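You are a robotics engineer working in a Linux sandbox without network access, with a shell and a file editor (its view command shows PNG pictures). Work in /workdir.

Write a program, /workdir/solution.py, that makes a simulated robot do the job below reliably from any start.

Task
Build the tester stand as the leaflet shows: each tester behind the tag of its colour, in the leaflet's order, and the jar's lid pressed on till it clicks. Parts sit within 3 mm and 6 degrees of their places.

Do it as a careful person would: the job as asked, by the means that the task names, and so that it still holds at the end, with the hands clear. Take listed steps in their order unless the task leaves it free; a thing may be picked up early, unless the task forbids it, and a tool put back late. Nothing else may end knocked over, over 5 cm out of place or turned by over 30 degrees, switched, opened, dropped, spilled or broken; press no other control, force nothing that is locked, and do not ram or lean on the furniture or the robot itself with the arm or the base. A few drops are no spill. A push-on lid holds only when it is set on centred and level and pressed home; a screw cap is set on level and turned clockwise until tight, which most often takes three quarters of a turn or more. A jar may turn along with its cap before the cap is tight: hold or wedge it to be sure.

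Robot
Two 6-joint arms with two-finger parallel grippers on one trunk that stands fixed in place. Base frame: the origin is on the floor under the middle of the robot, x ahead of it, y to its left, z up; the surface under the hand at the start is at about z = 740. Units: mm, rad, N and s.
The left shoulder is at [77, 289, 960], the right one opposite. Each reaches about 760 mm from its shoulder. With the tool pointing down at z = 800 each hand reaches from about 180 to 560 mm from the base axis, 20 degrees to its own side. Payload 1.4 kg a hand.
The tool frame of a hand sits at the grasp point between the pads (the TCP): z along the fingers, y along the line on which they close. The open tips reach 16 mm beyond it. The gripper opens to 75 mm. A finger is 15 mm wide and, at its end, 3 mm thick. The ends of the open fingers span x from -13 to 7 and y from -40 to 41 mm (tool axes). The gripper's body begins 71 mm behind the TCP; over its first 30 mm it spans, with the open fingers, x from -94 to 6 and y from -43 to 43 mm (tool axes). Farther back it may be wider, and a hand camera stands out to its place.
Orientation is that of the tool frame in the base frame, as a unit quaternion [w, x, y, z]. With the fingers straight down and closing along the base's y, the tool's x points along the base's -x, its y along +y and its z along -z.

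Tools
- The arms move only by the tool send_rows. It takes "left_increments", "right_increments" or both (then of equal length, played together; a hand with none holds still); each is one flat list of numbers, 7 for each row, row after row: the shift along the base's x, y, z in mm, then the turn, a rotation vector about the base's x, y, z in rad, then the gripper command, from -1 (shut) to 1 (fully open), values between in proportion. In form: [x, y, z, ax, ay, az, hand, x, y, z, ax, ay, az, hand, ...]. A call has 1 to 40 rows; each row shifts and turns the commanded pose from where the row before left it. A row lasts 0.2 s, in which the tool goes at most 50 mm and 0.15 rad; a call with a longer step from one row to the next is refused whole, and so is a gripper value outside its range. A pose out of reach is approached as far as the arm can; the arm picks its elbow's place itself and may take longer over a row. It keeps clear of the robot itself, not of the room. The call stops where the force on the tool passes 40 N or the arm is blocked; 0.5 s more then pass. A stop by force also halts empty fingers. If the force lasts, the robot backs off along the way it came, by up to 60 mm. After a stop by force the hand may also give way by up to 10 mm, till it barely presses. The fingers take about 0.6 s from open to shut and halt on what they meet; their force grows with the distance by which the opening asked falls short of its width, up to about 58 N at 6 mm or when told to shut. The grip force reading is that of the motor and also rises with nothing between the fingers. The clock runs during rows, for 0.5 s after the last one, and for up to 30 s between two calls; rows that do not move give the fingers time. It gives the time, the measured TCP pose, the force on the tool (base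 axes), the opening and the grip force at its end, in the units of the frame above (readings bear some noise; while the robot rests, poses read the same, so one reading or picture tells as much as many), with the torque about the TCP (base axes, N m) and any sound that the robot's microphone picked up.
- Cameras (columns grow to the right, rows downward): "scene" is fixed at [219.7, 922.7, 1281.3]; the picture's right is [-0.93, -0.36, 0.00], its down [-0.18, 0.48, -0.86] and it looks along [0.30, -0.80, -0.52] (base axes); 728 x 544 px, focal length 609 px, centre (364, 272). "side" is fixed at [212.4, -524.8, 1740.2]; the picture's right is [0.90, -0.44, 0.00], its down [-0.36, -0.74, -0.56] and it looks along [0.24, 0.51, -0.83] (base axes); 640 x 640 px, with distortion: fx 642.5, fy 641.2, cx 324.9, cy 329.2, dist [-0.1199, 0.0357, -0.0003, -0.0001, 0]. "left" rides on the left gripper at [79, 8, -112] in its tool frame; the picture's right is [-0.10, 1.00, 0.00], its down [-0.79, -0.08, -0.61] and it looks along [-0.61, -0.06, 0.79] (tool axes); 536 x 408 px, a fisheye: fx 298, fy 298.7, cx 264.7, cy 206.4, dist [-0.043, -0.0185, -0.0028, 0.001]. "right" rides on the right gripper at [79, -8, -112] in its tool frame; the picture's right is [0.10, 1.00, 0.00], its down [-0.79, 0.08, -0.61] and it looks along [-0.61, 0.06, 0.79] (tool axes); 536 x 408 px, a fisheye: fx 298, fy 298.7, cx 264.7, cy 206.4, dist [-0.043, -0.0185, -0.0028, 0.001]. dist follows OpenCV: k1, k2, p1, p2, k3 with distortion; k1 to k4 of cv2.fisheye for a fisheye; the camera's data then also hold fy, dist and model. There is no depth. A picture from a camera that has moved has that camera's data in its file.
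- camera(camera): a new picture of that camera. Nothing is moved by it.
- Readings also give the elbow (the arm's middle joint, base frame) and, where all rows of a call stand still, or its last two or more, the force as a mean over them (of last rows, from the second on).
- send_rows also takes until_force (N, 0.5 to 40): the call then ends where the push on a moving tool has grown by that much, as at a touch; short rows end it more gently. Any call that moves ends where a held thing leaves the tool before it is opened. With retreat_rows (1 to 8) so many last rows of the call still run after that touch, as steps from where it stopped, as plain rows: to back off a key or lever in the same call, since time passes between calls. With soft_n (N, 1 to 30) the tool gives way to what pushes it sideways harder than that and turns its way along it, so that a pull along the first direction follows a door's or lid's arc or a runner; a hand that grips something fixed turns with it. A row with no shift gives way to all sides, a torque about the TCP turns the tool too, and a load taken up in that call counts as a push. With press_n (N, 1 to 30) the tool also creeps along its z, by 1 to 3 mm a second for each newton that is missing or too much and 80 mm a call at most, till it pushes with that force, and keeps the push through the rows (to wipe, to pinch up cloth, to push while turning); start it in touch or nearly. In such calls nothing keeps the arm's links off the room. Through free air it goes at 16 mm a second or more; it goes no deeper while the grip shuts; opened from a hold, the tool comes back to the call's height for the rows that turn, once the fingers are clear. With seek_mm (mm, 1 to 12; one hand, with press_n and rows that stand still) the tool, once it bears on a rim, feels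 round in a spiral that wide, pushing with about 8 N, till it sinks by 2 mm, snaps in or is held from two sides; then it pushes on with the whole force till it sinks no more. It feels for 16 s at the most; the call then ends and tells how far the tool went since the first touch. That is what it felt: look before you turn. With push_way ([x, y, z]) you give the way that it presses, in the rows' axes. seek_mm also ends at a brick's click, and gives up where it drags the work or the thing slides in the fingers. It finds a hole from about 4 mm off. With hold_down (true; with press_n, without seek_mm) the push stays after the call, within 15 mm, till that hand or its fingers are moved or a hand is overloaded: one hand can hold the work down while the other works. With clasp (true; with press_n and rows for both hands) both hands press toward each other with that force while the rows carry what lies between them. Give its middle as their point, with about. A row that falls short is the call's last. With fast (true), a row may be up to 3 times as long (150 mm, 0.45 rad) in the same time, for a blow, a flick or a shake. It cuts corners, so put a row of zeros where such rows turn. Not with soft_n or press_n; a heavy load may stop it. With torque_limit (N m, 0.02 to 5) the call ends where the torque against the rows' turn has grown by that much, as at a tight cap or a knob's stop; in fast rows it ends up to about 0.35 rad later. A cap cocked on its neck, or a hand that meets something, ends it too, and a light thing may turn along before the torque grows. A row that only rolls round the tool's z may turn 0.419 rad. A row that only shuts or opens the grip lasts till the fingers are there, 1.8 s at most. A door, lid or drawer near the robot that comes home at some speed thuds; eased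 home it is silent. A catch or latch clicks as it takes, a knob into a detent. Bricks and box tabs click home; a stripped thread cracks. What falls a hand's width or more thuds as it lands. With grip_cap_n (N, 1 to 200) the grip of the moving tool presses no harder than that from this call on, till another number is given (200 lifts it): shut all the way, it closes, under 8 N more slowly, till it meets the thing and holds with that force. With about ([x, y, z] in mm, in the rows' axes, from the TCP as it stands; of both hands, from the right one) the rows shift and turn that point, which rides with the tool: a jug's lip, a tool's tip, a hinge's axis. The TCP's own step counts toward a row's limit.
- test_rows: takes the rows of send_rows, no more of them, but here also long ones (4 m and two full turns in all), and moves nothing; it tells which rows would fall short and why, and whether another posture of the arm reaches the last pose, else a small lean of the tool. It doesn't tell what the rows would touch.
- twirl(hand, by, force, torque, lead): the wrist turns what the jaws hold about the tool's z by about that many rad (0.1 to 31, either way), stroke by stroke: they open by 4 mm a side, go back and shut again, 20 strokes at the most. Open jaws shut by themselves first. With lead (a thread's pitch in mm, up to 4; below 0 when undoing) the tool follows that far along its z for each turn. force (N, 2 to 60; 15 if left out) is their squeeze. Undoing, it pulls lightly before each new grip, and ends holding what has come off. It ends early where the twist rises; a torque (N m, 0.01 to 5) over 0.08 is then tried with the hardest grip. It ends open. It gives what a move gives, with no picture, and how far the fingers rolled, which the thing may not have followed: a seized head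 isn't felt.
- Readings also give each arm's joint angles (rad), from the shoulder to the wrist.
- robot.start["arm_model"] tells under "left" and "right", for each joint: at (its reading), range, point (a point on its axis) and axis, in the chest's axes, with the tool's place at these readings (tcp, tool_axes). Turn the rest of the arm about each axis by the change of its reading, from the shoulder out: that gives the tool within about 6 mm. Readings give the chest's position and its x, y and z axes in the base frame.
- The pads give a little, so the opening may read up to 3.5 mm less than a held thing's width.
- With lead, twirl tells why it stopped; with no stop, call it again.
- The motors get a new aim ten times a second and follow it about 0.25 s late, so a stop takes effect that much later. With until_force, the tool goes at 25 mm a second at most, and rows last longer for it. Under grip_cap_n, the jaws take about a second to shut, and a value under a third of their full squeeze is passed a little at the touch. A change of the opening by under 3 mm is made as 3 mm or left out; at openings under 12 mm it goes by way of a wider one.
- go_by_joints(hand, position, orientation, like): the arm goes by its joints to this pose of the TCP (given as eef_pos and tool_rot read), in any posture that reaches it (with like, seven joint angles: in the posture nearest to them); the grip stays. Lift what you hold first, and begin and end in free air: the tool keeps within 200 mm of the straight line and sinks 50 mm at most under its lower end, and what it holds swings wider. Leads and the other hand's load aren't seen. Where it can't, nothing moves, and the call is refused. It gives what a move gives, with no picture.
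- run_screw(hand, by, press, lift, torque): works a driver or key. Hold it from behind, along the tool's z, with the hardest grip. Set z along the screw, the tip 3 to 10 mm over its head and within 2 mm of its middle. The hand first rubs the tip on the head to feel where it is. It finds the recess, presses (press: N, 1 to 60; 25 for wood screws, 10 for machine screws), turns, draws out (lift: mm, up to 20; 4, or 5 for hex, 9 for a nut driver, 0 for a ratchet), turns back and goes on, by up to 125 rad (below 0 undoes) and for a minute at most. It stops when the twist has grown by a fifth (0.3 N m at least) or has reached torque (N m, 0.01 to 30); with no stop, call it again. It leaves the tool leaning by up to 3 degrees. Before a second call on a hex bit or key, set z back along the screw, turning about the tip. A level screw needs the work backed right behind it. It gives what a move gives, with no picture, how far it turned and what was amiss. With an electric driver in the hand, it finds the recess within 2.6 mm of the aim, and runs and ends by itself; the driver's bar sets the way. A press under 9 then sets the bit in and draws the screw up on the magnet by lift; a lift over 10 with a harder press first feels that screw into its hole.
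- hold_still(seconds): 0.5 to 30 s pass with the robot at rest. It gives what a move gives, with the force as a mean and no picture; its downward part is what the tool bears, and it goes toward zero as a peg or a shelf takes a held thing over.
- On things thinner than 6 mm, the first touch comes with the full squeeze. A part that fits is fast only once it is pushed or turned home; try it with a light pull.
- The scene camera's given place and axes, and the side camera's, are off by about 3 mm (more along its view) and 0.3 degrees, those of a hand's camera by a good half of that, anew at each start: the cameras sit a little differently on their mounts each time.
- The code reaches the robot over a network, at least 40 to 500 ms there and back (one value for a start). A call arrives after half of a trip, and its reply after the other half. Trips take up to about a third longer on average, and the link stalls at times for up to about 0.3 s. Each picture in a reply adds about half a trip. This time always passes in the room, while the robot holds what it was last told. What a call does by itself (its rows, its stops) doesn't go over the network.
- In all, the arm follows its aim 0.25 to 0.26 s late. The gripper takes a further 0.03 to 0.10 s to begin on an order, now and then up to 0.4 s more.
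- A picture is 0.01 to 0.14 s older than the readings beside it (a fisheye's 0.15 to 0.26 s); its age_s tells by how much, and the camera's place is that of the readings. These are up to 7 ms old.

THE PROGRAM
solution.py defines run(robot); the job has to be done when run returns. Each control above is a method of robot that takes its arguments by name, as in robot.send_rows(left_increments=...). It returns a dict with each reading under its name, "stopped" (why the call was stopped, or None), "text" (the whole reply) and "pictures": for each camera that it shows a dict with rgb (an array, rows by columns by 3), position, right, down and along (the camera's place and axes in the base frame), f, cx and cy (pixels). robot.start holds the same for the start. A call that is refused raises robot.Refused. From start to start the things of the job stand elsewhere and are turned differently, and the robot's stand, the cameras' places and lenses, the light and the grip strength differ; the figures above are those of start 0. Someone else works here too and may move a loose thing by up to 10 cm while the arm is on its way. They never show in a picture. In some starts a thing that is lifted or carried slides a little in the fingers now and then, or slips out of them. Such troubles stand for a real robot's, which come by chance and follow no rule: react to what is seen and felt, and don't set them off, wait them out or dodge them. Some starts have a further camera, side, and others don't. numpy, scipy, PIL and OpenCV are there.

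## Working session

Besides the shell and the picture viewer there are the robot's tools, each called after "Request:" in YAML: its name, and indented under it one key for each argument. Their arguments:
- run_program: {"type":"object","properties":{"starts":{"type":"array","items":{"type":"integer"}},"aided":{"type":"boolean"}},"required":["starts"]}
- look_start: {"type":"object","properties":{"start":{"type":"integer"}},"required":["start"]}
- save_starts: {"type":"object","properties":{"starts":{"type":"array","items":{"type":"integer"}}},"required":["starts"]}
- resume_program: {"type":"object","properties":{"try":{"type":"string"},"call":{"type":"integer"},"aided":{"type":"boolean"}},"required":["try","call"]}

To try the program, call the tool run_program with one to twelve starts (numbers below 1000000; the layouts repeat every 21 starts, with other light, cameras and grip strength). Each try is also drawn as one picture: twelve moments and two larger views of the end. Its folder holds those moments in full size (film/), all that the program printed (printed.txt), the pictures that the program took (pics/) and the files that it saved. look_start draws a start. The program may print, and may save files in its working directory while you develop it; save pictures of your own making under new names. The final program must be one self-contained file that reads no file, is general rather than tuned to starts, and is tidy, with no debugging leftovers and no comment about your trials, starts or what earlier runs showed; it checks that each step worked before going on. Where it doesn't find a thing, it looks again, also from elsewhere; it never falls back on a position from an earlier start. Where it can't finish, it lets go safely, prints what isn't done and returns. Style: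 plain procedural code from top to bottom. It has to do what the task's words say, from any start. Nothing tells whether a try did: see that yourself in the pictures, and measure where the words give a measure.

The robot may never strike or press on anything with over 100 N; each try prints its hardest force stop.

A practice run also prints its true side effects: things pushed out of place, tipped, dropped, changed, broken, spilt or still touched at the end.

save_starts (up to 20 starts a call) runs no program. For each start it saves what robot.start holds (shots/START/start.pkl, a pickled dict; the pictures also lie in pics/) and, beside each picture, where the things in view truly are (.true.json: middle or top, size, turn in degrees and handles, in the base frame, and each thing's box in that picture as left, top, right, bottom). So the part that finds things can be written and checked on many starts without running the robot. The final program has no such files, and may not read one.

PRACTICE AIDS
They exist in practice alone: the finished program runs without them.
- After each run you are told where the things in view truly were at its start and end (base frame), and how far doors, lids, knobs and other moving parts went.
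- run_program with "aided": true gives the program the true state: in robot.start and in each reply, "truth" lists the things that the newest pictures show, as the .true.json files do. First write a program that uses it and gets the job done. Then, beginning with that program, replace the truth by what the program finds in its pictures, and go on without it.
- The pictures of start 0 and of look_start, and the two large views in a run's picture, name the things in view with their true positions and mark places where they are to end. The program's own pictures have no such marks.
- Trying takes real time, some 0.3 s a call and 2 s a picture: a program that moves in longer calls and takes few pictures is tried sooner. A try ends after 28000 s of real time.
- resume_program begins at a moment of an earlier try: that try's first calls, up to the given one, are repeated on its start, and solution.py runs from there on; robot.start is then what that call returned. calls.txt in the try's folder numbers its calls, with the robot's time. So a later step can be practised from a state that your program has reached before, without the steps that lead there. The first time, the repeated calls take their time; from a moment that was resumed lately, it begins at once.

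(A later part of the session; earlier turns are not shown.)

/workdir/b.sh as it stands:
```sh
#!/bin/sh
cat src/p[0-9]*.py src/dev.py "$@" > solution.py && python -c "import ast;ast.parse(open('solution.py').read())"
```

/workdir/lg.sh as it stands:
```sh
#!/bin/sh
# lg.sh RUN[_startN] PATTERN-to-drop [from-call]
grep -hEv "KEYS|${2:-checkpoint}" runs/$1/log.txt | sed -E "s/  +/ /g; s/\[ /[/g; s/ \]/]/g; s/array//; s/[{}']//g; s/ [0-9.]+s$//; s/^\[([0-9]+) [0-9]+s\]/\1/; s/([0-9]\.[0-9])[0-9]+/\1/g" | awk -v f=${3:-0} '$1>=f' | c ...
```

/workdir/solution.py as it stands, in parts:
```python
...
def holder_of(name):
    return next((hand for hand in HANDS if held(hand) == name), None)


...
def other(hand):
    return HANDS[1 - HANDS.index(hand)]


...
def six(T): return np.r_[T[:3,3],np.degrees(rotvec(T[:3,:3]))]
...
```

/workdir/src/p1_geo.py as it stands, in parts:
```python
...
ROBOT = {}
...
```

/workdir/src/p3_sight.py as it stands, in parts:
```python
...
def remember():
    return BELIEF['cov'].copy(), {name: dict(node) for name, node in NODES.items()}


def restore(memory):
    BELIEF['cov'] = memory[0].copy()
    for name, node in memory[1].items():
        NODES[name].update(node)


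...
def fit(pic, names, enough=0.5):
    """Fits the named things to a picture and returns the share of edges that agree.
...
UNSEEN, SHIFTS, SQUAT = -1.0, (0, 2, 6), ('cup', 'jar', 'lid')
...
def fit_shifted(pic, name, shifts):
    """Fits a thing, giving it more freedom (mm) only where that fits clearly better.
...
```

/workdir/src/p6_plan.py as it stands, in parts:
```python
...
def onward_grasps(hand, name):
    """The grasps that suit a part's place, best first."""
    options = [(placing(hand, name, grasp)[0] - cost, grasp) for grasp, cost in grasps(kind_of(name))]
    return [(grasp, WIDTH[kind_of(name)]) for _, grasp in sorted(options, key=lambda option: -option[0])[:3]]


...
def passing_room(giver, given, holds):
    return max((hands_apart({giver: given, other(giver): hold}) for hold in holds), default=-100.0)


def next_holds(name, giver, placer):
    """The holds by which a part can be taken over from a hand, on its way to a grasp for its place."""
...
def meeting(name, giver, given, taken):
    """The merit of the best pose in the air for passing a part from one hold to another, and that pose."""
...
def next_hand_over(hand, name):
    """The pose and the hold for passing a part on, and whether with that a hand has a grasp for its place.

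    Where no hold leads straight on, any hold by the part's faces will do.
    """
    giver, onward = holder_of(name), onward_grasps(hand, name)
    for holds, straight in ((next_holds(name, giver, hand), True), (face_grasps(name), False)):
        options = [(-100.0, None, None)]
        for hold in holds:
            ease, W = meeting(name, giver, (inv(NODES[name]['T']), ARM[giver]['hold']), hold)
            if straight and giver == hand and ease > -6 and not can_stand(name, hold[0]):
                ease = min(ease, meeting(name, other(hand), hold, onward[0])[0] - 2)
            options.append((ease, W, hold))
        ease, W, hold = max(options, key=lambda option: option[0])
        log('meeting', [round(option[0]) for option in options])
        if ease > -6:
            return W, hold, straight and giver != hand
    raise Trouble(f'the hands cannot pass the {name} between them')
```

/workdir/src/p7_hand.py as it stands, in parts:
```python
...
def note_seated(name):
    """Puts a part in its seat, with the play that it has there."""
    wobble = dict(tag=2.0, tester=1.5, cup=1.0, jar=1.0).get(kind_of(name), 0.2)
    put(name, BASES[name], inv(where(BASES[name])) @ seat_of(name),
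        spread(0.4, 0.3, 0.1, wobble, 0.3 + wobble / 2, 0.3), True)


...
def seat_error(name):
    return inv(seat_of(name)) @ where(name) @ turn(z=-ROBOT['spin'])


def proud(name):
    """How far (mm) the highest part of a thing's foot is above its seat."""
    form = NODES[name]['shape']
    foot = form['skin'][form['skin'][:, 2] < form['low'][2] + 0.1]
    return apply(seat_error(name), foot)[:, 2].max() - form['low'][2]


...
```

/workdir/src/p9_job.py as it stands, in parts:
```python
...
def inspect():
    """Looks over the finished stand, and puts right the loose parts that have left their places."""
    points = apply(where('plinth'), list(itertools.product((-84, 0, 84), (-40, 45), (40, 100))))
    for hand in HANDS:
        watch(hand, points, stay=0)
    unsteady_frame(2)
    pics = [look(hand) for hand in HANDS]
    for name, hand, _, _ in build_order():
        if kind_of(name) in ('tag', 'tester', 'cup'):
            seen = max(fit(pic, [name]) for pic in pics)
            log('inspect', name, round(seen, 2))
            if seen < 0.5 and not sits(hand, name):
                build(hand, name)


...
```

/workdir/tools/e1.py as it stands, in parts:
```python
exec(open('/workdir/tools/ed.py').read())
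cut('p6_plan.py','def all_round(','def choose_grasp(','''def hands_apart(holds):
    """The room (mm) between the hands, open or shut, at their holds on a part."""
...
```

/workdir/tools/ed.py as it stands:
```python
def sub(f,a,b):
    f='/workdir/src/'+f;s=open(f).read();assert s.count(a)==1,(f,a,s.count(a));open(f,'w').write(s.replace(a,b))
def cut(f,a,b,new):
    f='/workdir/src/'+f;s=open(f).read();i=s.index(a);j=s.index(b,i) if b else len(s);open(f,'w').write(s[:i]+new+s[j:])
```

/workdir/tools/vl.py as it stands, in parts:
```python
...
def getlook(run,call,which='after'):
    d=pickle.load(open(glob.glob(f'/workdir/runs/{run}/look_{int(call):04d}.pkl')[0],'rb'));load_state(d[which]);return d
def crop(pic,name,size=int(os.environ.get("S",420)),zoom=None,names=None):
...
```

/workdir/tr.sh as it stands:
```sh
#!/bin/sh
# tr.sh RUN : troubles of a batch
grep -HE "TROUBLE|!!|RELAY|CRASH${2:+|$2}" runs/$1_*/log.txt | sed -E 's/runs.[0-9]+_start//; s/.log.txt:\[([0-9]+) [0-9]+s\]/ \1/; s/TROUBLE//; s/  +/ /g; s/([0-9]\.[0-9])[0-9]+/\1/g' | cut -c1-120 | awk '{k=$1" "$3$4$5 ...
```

Request:
resume_program:
  try: "059_start48"
  call: 309

```text
start 48: the program ran to its end; ended at 922 s after 156 calls; force stops 0; side effects: none; picture: runs/064_start48/film.png
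truly, at the start (base frame, mm): pink stone plinth middle [506.0, 126.0, 750.0], turned 36.0 degrees; stepped side middle [616.0, 504.0, 825.0], turned 2.0 degrees; stepped side middle [659.0, 506.0, 825.0], turned 2.0 degrees; wooden step middle [315.0, 421.0, 748.0], turned -99.0 degrees; wooden step middle [511.0, 444.0, 754.0], turned -88.0 degrees; name board middle [573.0, 447.0, 778.0], turned -88.0 degrees; red scent tag middle [503.0, -164.0, 763.0], turned -91.0 degrees; red tester middle [616.0, -235.0, 784.0], turned -91.0 degrees; orange scent tag middle [501.0, -304.0, 763.0], turned -91.0 degrees; orange tester middle [677.0, -166.0, 784.0], turned -91.0 degrees; yellow scent tag middle [463.0, -163.0, 763.0], turned -91.0 degrees; yellow tester middle [676.0, -236.0, 784.0], turned -91.0 degrees; green scent tag middle [502.0, -234.0, 763.0], turned -91.0 degrees; green tester middle [615.0, -305.0, 784.0], turned -91.0 degrees; blue scent tag middle [461.0, -303.0, 763.0], turned -91.0 degrees; blue tester middle [675.0, -306.0, 784.0], turned -91.0 degrees
truly, at the end (base frame, mm): pink stone plinth middle [400.0, 116.0, 750.0], turned -42.0 degrees; stepped side middle [489.0, 73.0, 825.0], turned -42.0 degrees; stepped side middle [348.0, 201.0, 825.0], turned -42.0 degrees; wooden step middle [396.0, 111.0, 798.0], turned -42.0 degrees; wooden step middle [429.0, 148.0, 832.0], turned -42.0 degrees; name board middle [452.0, 175.0, 905.0], turned -42.0 degrees; red scent tag middle [375.0, 175.0, 846.0], turned -42.0 degrees; red tester middle [616.0, -235.0, 784.0], turned -91.0 degrees; orange scent tag middle [419.0, 136.0, 846.0], turned -42.0 degrees; orange tester middle [677.0, -166.0, 784.0], turned -91.0 degrees; yellow scent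 tag middle [462.0, 97.0, 846.0], turned -42.0 degrees; yellow tester middle [676.0, -236.0, 784.0], turned -91.0 degrees; green scent tag middle [342.0, 138.0, 812.0], turned -42.0 degrees; green tester middle [615.0, -305.0, 784.0], turned -91.0 degrees; blue scent tag middle [461.0, -303.0, 763.0], turned -91.0 degrees; blue tester middle [675.0, -306.0, 784.0], turned -91.0 degrees
Trying again, as the hold on the tag green does not get better.
built tag green
```

```bash
cd /workdir; ./lg.sh $(ls runs | tail -1) "checkpoint|watch|guess|inhand| look |ease" | head -40
```

```text
324 REFOUND tag green True [390. 112. 808.] 91.0 -106.0 None
324 rescue 4.9
325 PICK right tag green [14.7 -16.3 15.] 90.0 30 0.0
334 over tag green 0.1
338 shut [3.3 0.1 -1.0 0.0 0.8 0.2] 29.1
340 meeting [-100, -100, -100, -100, -100, -102, -100, -100, -100, -100, -100]
340 meeting [-100, -100, -100, -100, -100, 8, 8, 9, 1, 9, -12, -100, -9, -100, -100, -100, -100, -100, -100, -100, -100, -100, -100, -100, -100]
340 HAND OVER right [387.6 -128.8 1027.2 -33.4 47.5 -58.2] [-22. 0. 24. 0. 90. 0.]
350 over tag green 0.5
353 shut [-0.4 -0.7 -0.4 0.0 -0.2 -0.0] 2.5
357 meeting [-100, -100, -100, -100]
357 meeting [-100, 9, -11, -100, -100, -100, -100, -100, -100, -100, -100, -100, -100, 9, -51, 4, -23, 8, -1, -21, 7, -13, 0, 9, -100]
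357 HAND OVER left [399.6 22.5 953.9 -47.0 88.5 -5.6] [0. 0. -5. 0. 0. 0.]
366 over tag green -0.2
369 shut [0.3 0.4 0.1 0.0 0.8 -0.2] 2.4
373 meeting [-100, -100, -100, -100, -100, -100, -100, -100, -100, -100, -100]
373 meeting [-100, -100, -100, -100, -100, -100, -100, -100, -100, 8, -100, -1, 9, -100, -100, -100, -100, -100, -100, -100, -100, 5, -100, -10, -1]
373 HAND OVER right [346.5 -75.6 945.8 -43.8 94.2 81.7] [-8. 0. 35. 180. -0. -0.]
382 over tag green -0.1
385 shut [-1.0 0.0 -0.0 -0.0 -0.2 0.4] 2.3
389 meeting [-100, -100, -100, -100]
389 meeting [-100, 3, -11, 2, 3, 8, 7, -100, 7, -100, -100, -100, -100, 6, -16, -13, 2, 3, 8, -42, 9, -21, 9, -100, -100]
389 HAND OVER left [347.0 67.7 999.1 1.6 -27.2 -125.6] [22. 0. 24. 127.2 -0. -127.2]
399 over tag green -0.4
402 shut [-0.5 0.4 -0.3 -0.1 0.1 0.1] 2.1
406 meeting [-100, -100, -11, -12, -4, -102, -100, -4, -100, -100, -100]
406 HAND OVER right [343.9 -51.6 1036.1 -120.8 79.4 -93.1] [-8. 0. -3. 68.8 0. 166.3]
416 over tag green -1.2
421 shut [0.3 -1.1 -1.1 -0.2 0.1 -0.0] 2.1
425 TROUBLE the hold on the tag green does not get better
425 meeting [-100, 0, 3, -100]
425 HAND OVER left [316.0 173.5 1035.3 60.2 36.4 -65.9] [0. 0. 28. -104.0 104.0 37.8]
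437 over tag green -1.0
440 shut [0.7 -0.9 -0.7 0.3 0.3 -0.0] 35.5
457 aimed [0.7 -0.3 0.6 -0.4 0.0 -0.1]
458 pressed [1.9 0.5 -0.5 -0.0 -0.3 -0.3] -0.4
460 relaxed [2.8 1.9 0.5 0.2 -0.2 -0.0]
465 DONE tag green [0.4 0.0 -0.0 -0.7 0.9 0.] lean -0.1 None
```

```bash
cd /workdir && export Q=1; python - <<'E'
exec(open('/workdir/tools/ed.py').read())
sub('p6_plan.py',"""    giver, onward = holder_of(name), onward_grasps(hand, name)
""","""    giver, onward = holder_of(name), onward_grasps(hand, name)
    sequels = next_holds(name, other(giver), hand)
""")
sub('p6_plan.py',"""                ease = min(ease, meeting(name, other(hand), hold, onward[0])[0] - 2)
""","""                ease = min(ease, meeting(name, other(hand), hold, onward[0])[0] - 2)
            elif not straight:
                ease = min(ease, max(-2, passing_room(other(giver), hold, sequels) - 4))
""")
sub('p6_plan.py',"Where no hold leads straight on, any hold by the part's faces will do.","Where no hold leads straight on, any hold by the part's faces will do, best one that leaves room for the next.")
E
python - <<'E'
exec(open('/workdir/tools/vl.py').read().split("if __name__")[0])
for c in (356,372):
    try:getlook('064_start48',c)
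    except Exception as e:getlook('064_start48',c+1)
    t=time.time();W,h,l=next_hand_over('right','tag green');print(c,holder_of('tag green'),six(h[0]).round(),l,round(time.time()-t))
d=getlook('060_start49',962);cv2.imwrite('viz/v.png',crop(dict(d['pic']),'tag green',size=400,zoom=110)[:400])
E
python tools/rel.py; wc solution.py; cp solution.py bak/rel_3.py; ./b.sh; rm -rf bak/src_m; cp -r src bak/src_m; df -h . | tail -1
```

```text
356 left [  8.   0.  35.   0. 180.   0.] False 4
372 right [-22.   0.  24.   0.  90.   0.] False 3
unused []
2459 lines; long: []
  2459  15122 112568 solution.py
/dev/vda        252G   35G   47G  43% /
```

View /workdir/viz/v.png

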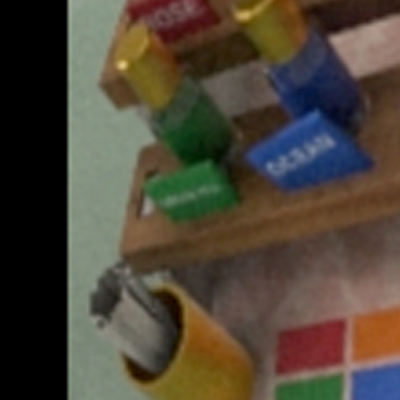

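```bash
cd /workdir && export Q=1; python - <<'E'
exec(open('/workdir/tools/vl.py').read().split("if __name__")[0])
cs=[953,955,957,962,965,967]
for c in cs:
    d=getlook('060_start49',c);pic=dict(d['pic']);mem=remember();o=[]
    for n in ('tag blue','tag green','tag purple','tag yellow'):
        restore(mem);o.append('%s %.2f'%(n[4:],fit(pic,[n])))
    restore(mem);note_seated('tag blue');sh=fit_shifted(pic,'tag blue',SHIFTS);ROBOT['spin']=0
    print(c,o,'refit %.2f'%sh,six(seat_error('tag blue')).round(1),round(proud('tag blue'),1))
E
grep -h inspect runs/054_*/log.txt runs/051_*/log.txt | awk '{print $4,$NF}' | sort -k1,1 -k2,2n | awk '{if(c[$1]++<6)printf "%s %s, ",$1,$2}'
```

```text
953 ['blue -1.00', 'green 0.83', 'purple 0.99', 'yellow 0.96'] refit -1.00 [ 0.  0. -0. -0.  0.  0.] -0.0
955 ['blue -1.00', 'green -1.00', 'purple 1.00', 'yellow 0.94'] refit -1.00 [ 0.  0.  0. -0. -0. -0.] 0.0
957 ['blue 0.51', 'green 0.79', 'purple -1.00', 'yellow -1.00'] refit 0.42 [ 0.  0.  0.  0.  0. -0.] 0.0
962 ['blue 0.40', 'green 0.71', 'purple 0.99', 'yellow -1.00'] refit 0.44 [ 0.  0.  0.  0. -0. -0.] 0.0
965 ['blue -1.00', 'green -1.00', 'purple -1.00', 'yellow 0.97'] refit -1.00 [ 0.  0.  0.  0.  0. -0.] 0.0
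967 ['blue -1.00', 'green -1.00', 'purple 0.89', 'yellow 0.93'] refit -1.00 [ 0.  0.  0.  0.  0. -0.] 0.0
cup 0.61, cup 0.93, cup 0.96, cup 0.96, cup 0.96, cup 0.96, tag 0.42, tag 0.51, tag 0.56, tag 0.65, tag 0.68, tag 0.68, tester 0.46, tester 0.55, tester 0.67, tester 0.68, tester 0.69, tester 0.69, 
```

```bash
cd /workdir && sed -i 's/if seen < 0.5 and not sits(hand, name):/if seen < 0.6 and not sits(hand, name):/' src/p9_job.py && ./b.sh
```

```text
(no output)
```

Request:
run_program:
  starts: [100,101,102,103,104,105,106,107,108,109,110,111]

```text
start 100: the program ran to its end; ended at 1272 s after 713 calls; force stops 0; side effects: none; picture: runs/065_start100/film.png
truly, at the start (base frame, mm): pink stone plinth middle [496.0, 30.0, 750.0], turned 154.0 degrees; stepped side middle [607.0, 430.0, 825.0], turned 3.0 degrees; stepped side middle [650.0, 432.0, 825.0], turned 3.0 degrees; wooden step middle [312.0, 345.0, 748.0], turned -85.0 degrees; wooden step middle [502.0, 370.0, 754.0], turned -87.0 degrees; name board middle [564.0, 373.0, 778.0], turned -87.0 degrees; red scent tag middle [473.0, -222.0, 763.0], turned -88.0 degrees; red tester middle [589.0, -287.0, 784.0], turned -88.0 degrees; orange scent tag middle [478.0, -362.0, 763.0], turned -88.0 degrees; orange tester middle [647.0, -215.0, 784.0], turned -88.0 degrees; yellow scent tag middle [433.0, -224.0, 763.0], turned -88.0 degrees; yellow tester middle [649.0, -285.0, 784.0], turned -88.0 degrees; green scent tag middle [475.0, -292.0, 763.0], turned -88.0 degrees; green tester middle [592.0, -357.0, 784.0], turned -88.0 degrees; blue scent tag middle [438.0, -363.0, 763.0], turned -88.0 degrees; blue tester middle [652.0, -355.0, 784.0], turned -88.0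 degrees
truly, at the end (base frame, mm): pink stone plinth middle [410.0, 28.0, 750.0], turned -49.0 degrees; stepped side middle [493.0, -25.0, 825.0], turned -49.0 degrees; stepped side middle [368.0, 118.0, 825.0], turned -49.0 degrees; wooden step middle [404.0, 23.0, 798.0], turned -49.0 degrees; wooden step middle [442.0, 56.0, 832.0], turned -49.0 degrees; name board middle [468.0, 80.0, 905.0], turned -49.0 degrees; red scent tag middle [391.0, 89.0, 846.0], turned -49.0 degrees; red tester middle [409.0, 105.0, 864.0], turned -40.0 degrees; orange scent tag middle [430.0, 46.0, 846.0], turned -49.0 degrees; orange tester middle [448.0, 61.0, 864.0], turned -52.0 degrees; yellow scent tag middle [468.0, 2.0, 846.0], turned -49.0 degrees; yellow tester middle [486.0, 18.0, 864.0], turned -52.0 degrees; green scent tag middle [354.0, 57.0, 812.0], turned -49.0 degrees; green tester middle [371.0, 71.0, 830.0], turned -33.0 degrees; blue scent tag middle [392.0, 13.0, 812.0], turned -49.0 degrees; blue tester middle [410.0, 29.0, 830.0], turned -38.0 degrees
Trying again, as the fingers missed the plinth.
The tester stand is built.

start 101: the program ran to its end; ended at 1133 s after 648 calls; force stops 0; side effects: none; picture: runs/065_start101/film.png
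truly, at the start (base frame, mm): pink stone plinth middle [512.0, 90.0, 750.0], turned -39.0 degrees; stepped side middle [616.0, 443.0, 825.0], turned -2.0 degrees; stepped side middle [659.0, 441.0, 825.0], turned -2.0 degrees; wooden step middle [431.0, 395.0, 754.0], turned -92.0 degrees; wooden step middle [507.0, 392.0, 754.0], turned -92.0 degrees; name board middle [569.0, 390.0, 778.0], turned -92.0 degrees; red scent tag middle [465.0, -155.0, 763.0], turned -90.0 degrees; red tester middle [579.0, -225.0, 784.0], turned -90.0 degrees; orange scent tag middle [465.0, -295.0, 763.0], turned -90.0 degrees; orange tester middle [639.0, -155.0, 784.0], turned -90.0 degrees; yellow scent tag middle [425.0, -155.0, 763.0], turned -90.0 degrees; yellow tester middle [639.0, -225.0, 784.0], turned -90.0 degrees; green scent tag middle [465.0, -225.0, 763.0], turned -90.0 degrees; green tester middle [579.0, -295.0, 784.0], turned -90.0 degrees; blue scent tag middle [425.0, -295.0, 763.0], turned -90.0 degrees; blue tester middle [639.0, -295.0, 784.0], turned -90.0 degrees
truly, at the end (base frame, mm): pink stone plinth middle [408.0, 96.0, 750.0], turned -38.0 degrees; stepped side middle [499.0, 60.0, 825.0], turned -38.0 degrees; stepped side middle [349.0, 176.0, 825.0], turned -38.0 degrees; wooden step middle [434.0, 129.0, 832.0], turned -37.0 degrees; wooden step middle [402.0, 90.0, 798.0], turned -38.0 degrees; name board middle [455.0, 157.0, 905.0], turned -38.0 degrees; red scent tag middle [378.0, 152.0, 846.0], turned -37.0 degrees; red tester middle [392.0, 171.0, 864.0], turned -44.0 degrees; orange scent tag middle [424.0, 116.0, 846.0], turned -37.0 degrees; orange tester middle [438.0, 135.0, 864.0], turned -54.0 degrees; yellow scent tag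 middle [470.0, 81.0, 846.0], turned -37.0 degrees; yellow tester middle [484.0, 100.0, 864.0], turned -43.0 degrees; green scent tag middle [347.0, 113.0, 812.0], turned -38.0 degrees; green tester middle [360.0, 131.0, 830.0], turned -36.0 degrees; blue scent tag middle [393.0, 77.0, 812.0], turned -38.0 degrees; blue tester middle [406.0, 95.0, 830.0], turned -42.0 degrees
Trying again, as the fingers missed the plinth.
The tester stand is built.

start 102: the program ran to its end; ended at 1455 s after 780 calls; force stops 0; side effects: none; picture: runs/065_start102/film.png
truly, at the start (base frame, mm): pink stone plinth middle [490.0, 180.0, 750.0], turned -161.0 degrees; stepped side middle [632.0, 526.0, 825.0], turned 0.0 degrees; stepped side middle [675.0, 526.0, 825.0], turned 0.0 degrees; wooden step middle [448.0, 472.0, 754.0], turned -90.0 degrees; wooden step middle [524.0, 472.0, 754.0], turned -90.0 degrees; name board middle [586.0, 471.0, 778.0], turned -90.0 degrees; red scent tag middle [465.0, -115.0, 763.0], turned -85.0 degrees; red tester middle [585.0, -175.0, 784.0], turned -85.0 degrees; orange scent tag middle [477.0, -254.0, 763.0], turned -85.0 degrees; orange tester middle [639.0, -100.0, 784.0], turned -85.0 degrees; yellow scent tag middle [425.0, -118.0, 763.0], turned -85.0 degrees; yellow tester middle [644.0, -170.0, 784.0], turned -85.0 degrees; green scent tag middle [471.0, -184.0, 763.0], turned -85.0 degrees; green tester middle [590.0, -245.0, 784.0], turned -85.0 degrees; blue scent tag middle [437.0, -257.0, 763.0], turned -85.0 degrees; blue tester middle [650.0, -240.0, 784.0], turned -85.0 degrees
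truly, at the end (base frame, mm): pink stone plinth middle [393.0, 157.0, 750.0], turned -55.0 degrees; stepped side middle [470.0, 96.0, 825.0], turned -55.0 degrees; stepped side middle [360.0, 251.0, 825.0], turned -55.0 degrees; wooden step middle [386.0, 153.0, 798.0], turned -55.0 degrees; wooden step middle [428.0, 182.0, 832.0], turned -55.0 degrees; name board middle [456.0, 202.0, 905.0], turned -55.0 degrees; red scent tag middle [381.0, 220.0, 846.0], turned -55.0 degrees; red tester middle [400.0, 233.0, 864.0], turned -53.0 degrees; orange scent tag middle [415.0, 173.0, 846.0], turned -55.0 degrees; orange tester middle [434.0, 186.0, 864.0], turned -52.0 degrees; yellow scent tag middle [448.0, 125.0, 846.0], turned -55.0 degrees; yellow tester middle [468.0, 138.0, 864.0], turned -62.0 degrees; green scent tag middle [339.0, 191.0, 812.0], turned -55.0 degrees; green tester middle [359.0, 205.0, 830.0], turned -31.0 degrees; blue scent tag middle [373.0, 145.0, 812.0], turned -55.0 degrees; blue tester middle [392.0, 158.0, 830.0], turned -37.0 degrees
Trying again, as the board does not go in.
Trying again, as the board does not sit in its place.
The tester stand is built.

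start 103: the program ran to its end; ended at 1420 s after 710 calls; force stops 0; side effects: none; picture: runs/065_start103/film.png
truly, at the start (base frame, mm): pink stone plinth middle [526.0, 166.0, 750.0], turned -176.0 degrees; stepped side middle [586.0, 496.0, 825.0], turned 3.0 degrees; stepped side middle [629.0, 497.0, 825.0], turned 3.0 degrees; wooden step middle [406.0, 433.0, 754.0], turned -87.0 degrees; wooden step middle [482.0, 436.0, 754.0], turned -87.0 degrees; name board middle [544.0, 439.0, 778.0], turned -87.0 degrees; red scent tag middle [470.0, -115.0, 763.0], turned -87.0 degrees; red tester middle [588.0, -179.0, 784.0], turned -87.0 degrees; orange scent tag middle [478.0, -255.0, 763.0], turned -87.0 degrees; orange tester middle [644.0, -106.0, 784.0], turned -87.0 degrees; yellow scent tag middle [430.0, -117.0, 763.0], turned -87.0 degrees; yellow tester middle [648.0, -176.0, 784.0], turned -87.0 degrees; green scent tag middle [474.0, -185.0, 763.0], turned -87.0 degrees; green tester middle [592.0, -249.0, 784.0], turned -87.0 degrees; blue scent tag middle [438.0, -257.0, 763.0], turned -87.0 degrees; blue tester middle [652.0, -246.0, 784.0], turned -87.0 degrees
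truly, at the end (base frame, mm): pink stone plinth middle [399.0, 120.0, 750.0], turned -54.0 degrees; stepped side middle [477.0, 60.0, 825.0], turned -54.0 degrees; stepped side middle [365.0, 213.0, 825.0], turned -54.0 degrees; wooden step middle [433.0, 145.0, 832.0], turned -54.0 degrees; wooden step middle [393.0, 115.0, 798.0], turned -54.0 degrees; name board middle [461.0, 166.0, 905.0], turned -54.0 degrees; red scent tag middle [386.0, 182.0, 846.0], turned -54.0 degrees; red tester middle [404.0, 195.0, 864.0], turned -45.0 degrees; orange scent tag middle [420.0, 135.0, 846.0], turned -54.0 degrees; orange tester middle [439.0, 149.0, 864.0], turned -67.0 degrees; yellow scent tag middle [454.0, 89.0, 846.0], turned -54.0 degrees; yellow tester middle [474.0, 103.0, 864.0], turned -67.0 degrees; green scent tag middle [346.0, 152.0, 812.0], turned -54.0 degrees; green tester middle [364.0, 166.0, 830.0], turned -36.0 degrees; blue scent tag middle [380.0, 105.0, 812.0], turned -54.0 degrees; blue tester middle [399.0, 119.0, 830.0], turned -42.0 degrees
The tester stand is built.

start 104: the program ran to its end; ended at 1204 s after 691 calls; force stops 0; side effects: none; picture: runs/065_start104/film.png
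truly, at the start (base frame, mm): pink stone plinth middle [494.0, 23.0, 750.0], turned -21.0 degrees; stepped side middle [621.0, 392.0, 825.0], turned -2.0 degrees; stepped side middle [664.0, 391.0, 825.0], turned -2.0 degrees; wooden step middle [312.0, 368.0, 748.0], turned 110.0 degrees; wooden step middle [512.0, 340.0, 754.0], turned -92.0 degrees; name board middle [574.0, 338.0, 778.0], turned -92.0 degrees; red scent tag middle [481.0, -228.0, 763.0], turned -95.0 degrees; red tester middle [588.0, -308.0, 784.0], turned -95.0 degrees; orange scent tag middle [468.0, -367.0, 763.0], turned -95.0 degrees; orange tester middle [654.0, -244.0, 784.0], turned -95.0 degrees; yellow scent tag middle [441.0, -224.0, 763.0], turned -95.0 degrees; yellow tester middle [647.0, -313.0, 784.0], turned -95.0 degrees; green scent tag middle [474.0, -297.0, 763.0], turned -95.0 degrees; green tester middle [581.0, -378.0, 784.0], turned -95.0 degrees; blue scent tag middle [428.0, -363.0, 763.0], turned -95.0 degrees; blue tester middle [641.0, -383.0, 784.0], turned -95.0 degrees
truly, at the end (base frame, mm): pink stone plinth middle [412.0, 23.0, 750.0], turned -36.0 degrees; stepped side middle [505.0, -10.0, 825.0], turned -36.0 degrees; stepped side middle [352.0, 102.0, 825.0], turned -36.0 degrees; wooden step middle [437.0, 58.0, 832.0], turned -36.0 degrees; wooden step middle [407.0, 18.0, 798.0], turned -36.0 degrees; name board middle [458.0, 86.0, 905.0], turned -36.0 degrees; red scent tag middle [381.0, 79.0, 846.0], turned -36.0 degrees; red tester middle [395.0, 98.0, 864.0], turned -46.0 degrees; orange scent tag middle [428.0, 45.0, 846.0], turned -36.0 degrees; orange tester middle [442.0, 64.0, 864.0], turned -46.0 degrees; yellow scent tag middle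 [474.0, 11.0, 846.0], turned -36.0 degrees; yellow tester middle [489.0, 30.0, 864.0], turned -45.0 degrees; green scent tag middle [351.0, 39.0, 812.0], turned -36.0 degrees; green tester middle [364.0, 57.0, 830.0], turned -36.0 degrees; blue scent tag middle [397.0, 5.0, 812.0], turned -36.0 degrees; blue tester middle [412.0, 24.0, 830.0], turned -44.0 degrees
The tester stand is built.

start 105: the program ran to its end; ended at 1310 s after 727 calls; force stops 0; side effects: none; picture: runs/065_start105/film.png
truly, at the start (base frame, mm): pink stone plinth middle [520.0, 94.0, 750.0], turned 31.0 degrees; stepped side middle [619.0, 451.0, 825.0], turned 4.0 degrees; stepped side middle [662.0, 454.0, 825.0], turned 4.0 degrees; wooden step middle [320.0, 409.0, 748.0], turned -101.0 degrees; wooden step middle [516.0, 389.0, 754.0], turned -86.0 degrees; name board middle [578.0, 393.0, 778.0], turned -86.0 degrees; red scent tag middle [475.0, -191.0, 763.0], turned -95.0 degrees; red tester middle [583.0, -270.0, 784.0], turned -95.0 degrees; orange scent tag middle [463.0, -331.0, 763.0], turned -95.0 degrees; orange tester middle [649.0, -206.0, 784.0], turned -95.0 degrees; yellow scent tag middle [435.0, -188.0, 763.0], turned -95.0 degrees; yellow tester middle [643.0, -275.0, 784.0], turned -95.0 degrees; green scent tag middle [469.0, -261.0, 763.0], turned -95.0 degrees; green tester middle [577.0, -340.0, 784.0], turned -95.0 degrees; blue scent tag middle [424.0, -327.0, 763.0], turned -95.0 degrees; blue tester middle [637.0, -345.0, 784.0], turned -95.0 degrees
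truly, at the end (base frame, mm): pink stone plinth middle [418.0, 65.0, 750.0], turned -37.0 degrees; stepped side middle [510.0, 31.0, 825.0], turned -37.0 degrees; stepped side middle [358.0, 144.0, 825.0], turned -37.0 degrees; wooden step middle [444.0, 100.0, 832.0], turned -37.0 degrees; wooden step middle [413.0, 59.0, 798.0], turned -37.0 degrees; name board middle [464.0, 128.0, 905.0], turned -37.0 degrees; red scent tag middle [388.0, 122.0, 846.0], turned -37.0 degrees; red tester middle [401.0, 141.0, 864.0], turned -46.0 degrees; orange scent tag middle [434.0, 87.0, 846.0], turned -37.0 degrees; orange tester middle [447.0, 106.0, 864.0], turned -57.0 degrees; yellow scent tag middle [481.0, 52.0, 846.0], turned -37.0 degrees; yellow tester middle [495.0, 71.0, 864.0], turned -45.0 degrees; green scent tag middle [357.0, 81.0, 812.0], turned -37.0 degrees; green tester middle [370.0, 100.0, 830.0], turned -38.0 degrees; blue scent tag middle [403.0, 46.0, 812.0], turned -37.0 degrees; blue tester middle [417.0, 65.0, 830.0], turned -45.0 degrees
Trying again, as the step 1 slipped out of the fingers.
The tester stand is built.

start 106: the program ran to its end; ended at 1337 s after 703 calls; force stops 0; side effects: none; picture: runs/065_start106/film.png
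truly, at the start (base frame, mm): pink stone plinth middle [500.0, 124.0, 750.0], turned -5.0 degrees; stepped side middle [622.0, 446.0, 825.0], turned 2.0 degrees; stepped side middle [665.0, 447.0, 825.0], turned 2.0 degrees; wooden step middle [440.0, 386.0, 754.0], turned -88.0 degrees; wooden step middle [516.0, 388.0, 754.0], turned -88.0 degrees; name board middle [578.0, 390.0, 778.0], turned -88.0 degrees; red scent tag middle [473.0, -114.0, 763.0], turned -90.0 degrees; red tester middle [586.0, -185.0, 784.0], turned -90.0 degrees; orange scent tag middle [472.0, -254.0, 763.0], turned -90.0 degrees; orange tester middle [647.0, -115.0, 784.0], turned -90.0 degrees; yellow scent tag middle [433.0, -114.0, 763.0], turned -90.0 degrees; yellow tester middle [646.0, -185.0, 784.0], turned -90.0 degrees; green scent tag middle [472.0, -184.0, 763.0], turned -90.0 degrees; green tester middle [586.0, -255.0, 784.0], turned -90.0 degrees; blue scent tag middle [432.0, -254.0, 763.0], turned -90.0 degrees; blue tester middle [646.0, -255.0, 784.0], turned -90.0 degrees
truly, at the end (base frame, mm): pink stone plinth middle [401.0, 112.0, 750.0], turned -35.0 degrees; stepped side middle [494.0, 81.0, 825.0], turned -35.0 degrees; stepped side middle [339.0, 190.0, 825.0], turned -35.0 degrees; wooden step middle [425.0, 147.0, 832.0], turned -35.0 degrees; wooden step middle [396.0, 106.0, 798.0], turned -35.0 degrees; name board middle [446.0, 176.0, 905.0], turned -35.0 degrees; red scent tag middle [369.0, 167.0, 846.0], turned -35.0 degrees; red tester middle [382.0, 187.0, 864.0], turned -46.0 degrees; orange scent tag middle [416.0, 135.0, 846.0], turned -35.0 degrees; orange tester middle [429.0, 154.0, 864.0], turned -58.0 degrees; yellow scent tag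 middle [464.0, 101.0, 846.0], turned -35.0 degrees; yellow tester middle [477.0, 120.0, 864.0], turned -44.0 degrees; green scent tag middle [340.0, 126.0, 812.0], turned -35.0 degrees; green tester middle [352.0, 145.0, 830.0], turned -38.0 degrees; blue scent tag middle [387.0, 93.0, 812.0], turned -35.0 degrees; blue tester middle [400.0, 112.0, 830.0], turned -44.0 degrees
Trying again, as the tag green does not go in.
The tester stand is built.

start 107: the program ran to its end; ended at 1311 s after 727 calls; force stops 0; side effects: none; picture: runs/065_start107/film.png
truly, at the start (base frame, mm): pink stone plinth middle [520.0, 186.0, 750.0], turned 179.0 degrees; stepped side middle [601.0, 568.0, 825.0], turned 7.0 degrees; stepped side middle [643.0, 573.0, 825.0], turned 7.0 degrees; wooden step middle [426.0, 491.0, 754.0], turned -83.0 degrees; wooden step middle [501.0, 500.0, 754.0], turned -83.0 degrees; name board middle [563.0, 508.0, 778.0], turned -83.0 degrees; red scent tag middle [480.0, -58.0, 763.0], turned -92.0 degrees; red tester middle [592.0, -131.0, 784.0], turned -92.0 degrees; orange scent tag middle [476.0, -198.0, 763.0], turned -92.0 degrees; orange tester middle [654.0, -63.0, 784.0], turned -92.0 degrees; yellow scent tag middle [440.0, -56.0, 763.0], turned -92.0 degrees; yellow tester middle [652.0, -133.0, 784.0], turned -92.0 degrees; green scent tag middle [478.0, -128.0, 763.0], turned -92.0 degrees; green tester middle [590.0, -201.0, 784.0], turned -92.0 degrees; blue scent tag middle [436.0, -196.0, 763.0], turned -92.0 degrees; blue tester middle [650.0, -202.0, 784.0], turned -92.0 degrees
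truly, at the end (base frame, mm): pink stone plinth middle [391.0, 165.0, 750.0], turned -55.0 degrees; stepped side middle [467.0, 102.0, 825.0], turned -56.0 degrees; stepped side middle [360.0, 259.0, 825.0], turned -56.0 degrees; wooden step middle [427.0, 189.0, 832.0], turned -55.0 degrees; wooden step middle [385.0, 160.0, 798.0], turned -55.0 degrees; name board middle [455.0, 209.0, 905.0], turned -56.0 degrees; red scent tag middle [380.0, 228.0, 846.0], turned -55.0 degrees; red tester middle [400.0, 241.0, 864.0], turned -64.0 degrees; orange scent tag middle [413.0, 180.0, 846.0], turned -55.0 degrees; orange tester middle [433.0, 193.0, 864.0], turned -61.0 degrees; yellow scent tag middle [446.0, 132.0, 846.0], turned -56.0 degrees; yellow tester middle [466.0, 145.0, 864.0], turned -72.0 degrees; green scent tag middle [339.0, 198.0, 812.0], turned -55.0 degrees; green tester middle [358.0, 212.0, 830.0], turned -42.0 degrees; blue scent tag middle [372.0, 151.0, 812.0], turned -55.0 degrees; blue tester middle [390.0, 164.0, 830.0], turned -47.0 degrees
Trying again, as the fingers missed the plinth.
Trying again, as the cup is not where it was.
Trying again, as the lid is not where it was.
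The tester stand is built.

start 108: the program ran to its end; ended at 1411 s after 654 calls; force stops 0; side effects: none; picture: runs/065_start108/film.png
truly, at the start (base frame, mm): pink stone plinth middle [522.0, 127.0, 750.0], turned 37.0 degrees; stepped side middle [578.0, 501.0, 825.0], turned -3.0 degrees; stepped side middle [621.0, 498.0, 825.0], turned -3.0 degrees; wooden step middle [392.0, 457.0, 754.0], turned -93.0 degrees; wooden step middle [468.0, 452.0, 754.0], turned -93.0 degrees; name board middle [530.0, 449.0, 778.0], turned -93.0 degrees; red scent tag middle [471.0, -109.0, 763.0], turned -89.0 degrees; red tester middle [587.0, -177.0, 784.0], turned -89.0 degrees; orange scent tag middle [474.0, -249.0, 763.0], turned -89.0 degrees; orange tester middle [645.0, -106.0, 784.0], turned -89.0 degrees; yellow scent tag middle [431.0, -110.0, 763.0], turned -89.0 degrees; yellow tester middle [647.0, -176.0, 784.0], turned -89.0 degrees; green scent tag middle [473.0, -179.0, 763.0], turned -89.0 degrees; green tester middle [588.0, -247.0, 784.0], turned -89.0 degrees; blue scent tag middle [434.0, -250.0, 763.0], turned -89.0 degrees; blue tester middle [648.0, -246.0, 784.0], turned -89.0 degrees
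truly, at the end (base frame, mm): pink stone plinth middle [402.0, 137.0, 750.0], turned -43.0 degrees; stepped side middle [490.0, 92.0, 825.0], turned -43.0 degrees; stepped side middle [351.0, 222.0, 825.0], turned -43.0 degrees; wooden step middle [397.0, 131.0, 798.0], turned -43.0 degrees; wooden step middle [431.0, 168.0, 832.0], turned -43.0 degrees; name board middle [455.0, 194.0, 905.0], turned -43.0 degrees; red scent tag middle [377.0, 195.0, 846.0], turned -43.0 degrees; red tester middle [394.0, 212.0, 864.0], turned -45.0 degrees; orange scent tag middle [420.0, 156.0, 846.0], turned -43.0 degrees; orange tester middle [436.0, 172.0, 864.0], turned -54.0 degrees; yellow scent tag middle [463.0, 116.0, 846.0], turned -43.0 degrees; yellow tester middle [479.0, 133.0, 864.0], turned -54.0 degrees; green scent tag middle [344.0, 158.0, 812.0], turned -43.0 degrees; green tester middle [359.0, 176.0, 830.0], turned -37.0 degrees; blue scent tag middle [386.0, 119.0, 812.0], turned -43.0 degrees; blue tester middle [401.0, 136.0, 830.0], turned -44.0 degrees
The tester stand is built.

start 109: the program ran to its end; ended at 1259 s after 668 calls; force stops 0; side effects: none; picture: runs/065_start109/film.png
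truly, at the start (base frame, mm): pink stone plinth middle [544.0, 119.0, 750.0], turned 62.0 degrees; stepped side middle [614.0, 479.0, 825.0], turned 2.0 degrees; stepped side middle [657.0, 480.0, 825.0], turned 2.0 degrees; wooden step middle [292.0, 381.0, 748.0], turned 85.0 degrees; wooden step middle [509.0, 421.0, 754.0], turned -88.0 degrees; name board middle [571.0, 423.0, 778.0], turned -88.0 degrees; red scent tag middle [485.0, -169.0, 763.0], turned -88.0 degrees; red tester middle [601.0, -236.0, 784.0], turned -88.0 degrees; orange scent tag middle [490.0, -309.0, 763.0], turned -88.0 degrees; orange tester middle [659.0, -164.0, 784.0], turned -88.0 degrees; yellow scent tag middle [445.0, -171.0, 763.0], turned -88.0 degrees; yellow tester middle [661.0, -234.0, 784.0], turned -88.0 degrees; green scent tag middle [487.0, -239.0, 763.0], turned -88.0 degrees; green tester middle [604.0, -306.0, 784.0], turned -88.0 degrees; blue scent tag middle [450.0, -311.0, 763.0], turned -88.0 degrees; blue tester middle [664.0, -304.0, 784.0], turned -88.0 degrees
truly, at the end (base frame, mm): pink stone plinth middle [416.0, 85.0, 750.0], turned -41.0 degrees; stepped side middle [506.0, 44.0, 825.0], turned -41.0 degrees; stepped side middle [362.0, 168.0, 825.0], turned -41.0 degrees; wooden step middle [411.0, 79.0, 798.0], turned -41.0 degrees; wooden step middle [444.0, 118.0, 832.0], turned -41.0 degrees; name board middle [467.0, 143.0, 905.0], turned -41.0 degrees; red scent tag middle [390.0, 144.0, 846.0], turned -41.0 degrees; red tester middle [405.0, 161.0, 864.0], turned -42.0 degrees; orange scent tag middle [434.0, 105.0, 846.0], turned -41.0 degrees; orange tester middle [449.0, 123.0, 864.0], turned -53.0 degrees; yellow scent tag middle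 [477.0, 68.0, 846.0], turned -41.0 degrees; yellow tester middle [492.0, 85.0, 864.0], turned -42.0 degrees; green scent tag middle [357.0, 105.0, 812.0], turned -41.0 degrees; green tester middle [372.0, 122.0, 830.0], turned -31.0 degrees; blue scent tag middle [401.0, 67.0, 812.0], turned -41.0 degrees; blue tester middle [416.0, 85.0, 830.0], turned -40.0 degrees
Trying again, as the step 1 is not where it was.
The tester stand is built.

start 110: the program ran to its end; ended at 1439 s after 690 calls; force stops 0; side effects: none; picture: runs/065_start110/film.png
truly, at the start (base frame, mm): pink stone plinth middle [499.0, 75.0, 750.0], turned -137.0 degrees; stepped side middle [596.0, 457.0, 825.0], turned 5.0 degrees; stepped side middle [638.0, 460.0, 825.0], turned 5.0 degrees; wooden step middle [418.0, 387.0, 754.0], turned -85.0 degrees; wooden step middle [493.0, 393.0, 754.0], turned -85.0 degrees; name board middle [555.0, 398.0, 778.0], turned -85.0 degrees; red scent tag middle [465.0, -155.0, 763.0], turned -90.0 degrees; red tester middle [579.0, -225.0, 784.0], turned -90.0 degrees; orange scent tag middle [465.0, -295.0, 763.0], turned -90.0 degrees; orange tester middle [639.0, -155.0, 784.0], turned -90.0 degrees; yellow scent tag middle [425.0, -155.0, 763.0], turned -90.0 degrees; yellow tester middle [639.0, -225.0, 784.0], turned -90.0 degrees; green scent tag middle [465.0, -225.0, 763.0], turned -90.0 degrees; green tester middle [579.0, -295.0, 784.0], turned -90.0 degrees; blue scent tag middle [425.0, -295.0, 763.0], turned -90.0 degrees; blue tester middle [639.0, -295.0, 784.0], turned -90.0 degrees
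truly, at the end (base frame, mm): pink stone plinth middle [395.0, 90.0, 750.0], turned -38.0 degrees; stepped side middle [487.0, 53.0, 825.0], turned -38.0 degrees; stepped side middle [337.0, 170.0, 825.0], turned -38.0 degrees; wooden step middle [421.0, 124.0, 832.0], turned -38.0 degrees; wooden step middle [390.0, 85.0, 798.0], turned -38.0 degrees; name board middle [442.0, 151.0, 905.0], turned -38.0 degrees; red scent tag middle [366.0, 146.0, 846.0], turned -38.0 degrees; red tester middle [380.0, 165.0, 864.0], turned -45.0 degrees; orange scent tag middle [412.0, 111.0, 846.0], turned -38.0 degrees; orange tester middle [426.0, 129.0, 864.0], turned -54.0 degrees; yellow scent tag middle [457.0, 75.0, 846.0], turned -38.0 degrees; yellow tester middle [472.0, 94.0, 864.0], turned -42.0 degrees; green scent tag middle [335.0, 107.0, 812.0], turned -38.0 degrees; green tester middle [349.0, 126.0, 830.0], turned -35.0 degrees; blue scent tag middle [380.0, 72.0, 812.0], turned -38.0 degrees; blue tester middle [395.0, 90.0, 830.0], turned -41.0 degrees
Trying again, as the lid is not where it was.
The tester stand is built.

start 111: the program ran to its end; ended at 1290 s after 674 calls; force stops 0; side effects: none; picture: runs/065_start111/film.png
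truly, at the start (base frame, mm): pink stone plinth middle [506.0, 126.0, 750.0], turned 36.0 degrees; stepped side middle [616.0, 504.0, 825.0], turned 2.0 degrees; stepped side middle [659.0, 506.0, 825.0], turned 2.0 degrees; wooden step middle [315.0, 421.0, 748.0], turned -99.0 degrees; wooden step middle [511.0, 444.0, 754.0], turned -88.0 degrees; name board middle [573.0, 447.0, 778.0], turned -88.0 degrees; red scent tag middle [503.0, -164.0, 763.0], turned -91.0 degrees; red tester middle [616.0, -235.0, 784.0], turned -91.0 degrees; orange scent tag middle [501.0, -304.0, 763.0], turned -91.0 degrees; orange tester middle [677.0, -166.0, 784.0], turned -91.0 degrees; yellow scent tag middle [463.0, -163.0, 763.0], turned -91.0 degrees; yellow tester middle [676.0, -236.0, 784.0], turned -91.0 degrees; green scent tag middle [502.0, -234.0, 763.0], turned -91.0 degrees; green tester middle [615.0, -305.0, 784.0], turned -91.0 degrees; blue scent tag middle [461.0, -303.0, 763.0], turned -91.0 degrees; blue tester middle [675.0, -306.0, 784.0], turned -91.0 degrees
truly, at the end (base frame, mm): pink stone plinth middle [407.0, 106.0, 750.0], turned -37.0 degrees; stepped side middle [499.0, 72.0, 825.0], turned -37.0 degrees; stepped side middle [347.0, 185.0, 825.0], turned -37.0 degrees; wooden step middle [402.0, 101.0, 798.0], turned -37.0 degrees; wooden step middle [433.0, 141.0, 832.0], turned -37.0 degrees; name board middle [453.0, 169.0, 905.0], turned -37.0 degrees; red scent tag middle [377.0, 162.0, 846.0], turned -36.0 degrees; red tester middle [391.0, 181.0, 864.0], turned -43.0 degrees; orange scent tag middle [424.0, 128.0, 846.0], turned -36.0 degrees; orange tester middle [437.0, 146.0, 864.0], turned -53.0 degrees; yellow scent tag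 middle [470.0, 93.0, 846.0], turned -37.0 degrees; yellow tester middle [484.0, 112.0, 864.0], turned -53.0 degrees; green scent tag middle [347.0, 123.0, 812.0], turned -37.0 degrees; green tester middle [360.0, 141.0, 830.0], turned -35.0 degrees; blue scent tag middle [393.0, 88.0, 812.0], turned -37.0 degrees; blue tester middle [407.0, 107.0, 830.0], turned -41.0 degrees
Trying again, as the fingers missed the plinth.
The tester stand is built.
```

```bash
cd /workdir; ./tr.sh 065
```

```text
100 38 the fingers missed the plinth
101 24 the fingers missed the plinth
102 256 the board does not go in
102 290 the board does not sit in its place
105 167 !! stopped in row 6 (left hand): the held thing left the tool; the commanded pose is now the measured one []
105 167 the step 1 slipped out of the fingers
106 370 the tag green does not go in
107 103 the fingers missed the plinth
107 606 the cup is not where it was
107 676 the lid is not where it was
109 154 the step 1 is not where it was
110 639 the lid is not where it was
111 40 the fingers missed the plinth
111 661 !! stopped in row 10 (right hand): the arm was blocked; the commanded pose is now the measured one []
```

```bash
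cd /workdir && export Q=1; cat tools/endv.py; python tools/endv.py 065; ./lg.sh 065_start111 "checkpoint|watch|guess" 655 | head -14; ./lg.sh 065_start102 "checkpoint|watch|guess|inhand| look " 215 | head -42; grep -c "snap" runs/065_*/log.txt | cut -d: -f2 | tr '\n' ' '
```

```text
# endv.py RUN [cam] : last hand pictures of a batch
import sys,glob,cv2,numpy as np
ims=[];cam=sys.argv[2] if len(sys.argv)>2 else 'right'
for d in sorted(glob.glob(f'/workdir/runs/{sys.argv[1]}_start*'),key=lambda d:int(d.split('start')[1])):
    f=sorted(glob.glob(d+f'/pics/*_{cam}.png'),key=lambda f:int(f.split('/')[-1].split('_')[0]))[-1]
    im=cv2.imread(f)[::-1,::-1][48:408,70:470];im=(255*(im/255.)**.75).astype(np.uint8).copy()
    cv2.putText(im,d.split('start')[1],(4,20),0,.7,(255,255,255),2);ims.append(im)
while len(ims)%4:ims.append(0*ims[0])
cv2.imwrite('/workdir/viz/v.png',np.vstack([np.hstack(ims[k:k+4]) for k in range(0,len(ims),4)]))
655 look left plinth: 0.8, right tray: 0.8, left tray: 0.9, lid: 0.7
655 inhand [-0.2 -0.0 0.1 0.0 0.0 -0.0]
658 aimed [0.2 -0.3 -0.2 0.0 0.1 -0.2]
659 pressed [1.7 -0.3 0.2 -0.2 -0.1 -0.3] 0.3
660 press 10 [-0.2 -1.5 -0.7 -0.1 -0.3 0.0] [1.5, 0.1, 9.8]
661 !! stopped in row 10 (right hand): the arm was blocked; the commanded pose is now the measured one []
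661 KEY heard snap
661 press 18 [2.5 0.7 -0.0 -0.1 -0.2 -0.4] [-0.8, -0.1, 0.8]
663 relaxed [2.1 -0.6 -0.4 0.3 -0.1 -0.3]
666 look left plinth: 0.8, right tray: 0.8, left tray: 0.9, lid: 0.9
667 look right plinth: 0.9, right tray: 0.8, lid: 0.9
667 DONE lid [0.3 -0.3 -0.0 0.0 0.0 -70.8] lean -0.3 None
671 look left plinth: 0.8, right tray: 0.8, left tray: 0.9
672 look right plinth: 0.8
219 shut [1.6 -0.7 0.6 -2.4 0.7 0.3] 3.6
230 aimed [7.9 6.9 -2.5 2.6 -3.8 -0.8]
241 aimed [9.9 6.2 -2.4 2.5 -4.1 -0.4]
252 aimed [4.5 5.3 -1.7 2.6 -3.0 -0.3]
253 pressed [16.1 9.2 20.5 5.5 -7.3 -0.2] 34.8
254 wiggled [17.4 8.5 11.1 3.7 -7.0 -1.2] 24.9
256 TROUBLE the board does not go in
266 aimed [7.6 8.9 0.8 4.9 -6.8 -0.7]
277 aimed [7.2 6.4 -2.1 4.3 -5.9 -1.3]
278 pressed [10.5 4.2 -2.3 4.0 -7.1 -1.3] 11.6
279 wiggled [12.5 3.4 -4.4 3.7 -7.3 -1.2] 9.7
280 wiggled [12.0 4.5 -12.6 3.0 -6.5 -1.6] 0.0
282 relaxed [7.6 4.4 -11.3 3.6 -5.8 -1.3]
286 DONE board [-0.0 0. 0. 0. -0. -0.] lean -4.7 None
290 DONE board [-0.1 -0. -0. -0. -0. 0.] lean -4.8 None
290 TROUBLE the board does not sit in its place
299 REFOUND board True [452. 213. 883.] 13.0 -58.0 None
299 ease 9.5
299 PICK left board [0. 0. 48.] 20.0 4 0.0
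307 over board -2.3
310 shut [-0.7 0.7 -1.2 -0.0 -0.2 0.0] 3.6
322 aimed [-1.9 -2.3 -1.5 -0.5 0.2 -0.2]
323 pressed [-0.3 1.0 8.3 0.4 0.0 0.1] 8.4
324 wiggled [2.0 -0.1 9.3 0.6 -0.8 0.0] 10.9
325 wiggled [3.9 0.2 9.2 0.5 -1.4 -0.0] 11.9
326 wiggled [4.7 -0.3 0.3 0.0 -0.9 -0.0] 2.1
328 relaxed [10.1 -0.4 1.5 -0.2 -0.3 -0.0]
332 DONE board [-0.0 0.1 0.0 0.0 -0.1 0.0] lean -0.1 None
332 ease 6.1
332 PICK right tag red [0. 0. 28.] 50.0 36 0.0
340 over tag red 1.6
343 shut [2.3 -0.7 0.5 0.4 0.1 0.0] 35.3
356 aimed [0.2 0.7 2.0 0.2 0.3 0.1]
357 pressed [3.3 -2.0 -2.6 -0.9 -0.3 -0.2] -2.5
359 relaxed [1.3 -0.8 -1.0 -0.3 -0.2 -0.1]
363 DONE tag red [-0.0 -0.1 0.0 0.8 -0.1 -0.] lean -0.2 None
363 ease 9.1
363 PICK right tag orange [0. 0. 28.] 50.0 36 0.0
370 over tag orange 0.5
373 shut [-1.8 -0.4 -0.2 -0.0 -0.2 0.0] 35.6
384 aimed [-0.4 1.4 3.4 0.3 0.0 -0.0]
385 pressed [3.5 -0.6 -1.2 -0.1 -0.2 -0.5] -1.2
1 1 1 1 1 1 1 1 1 1 1 1 
```

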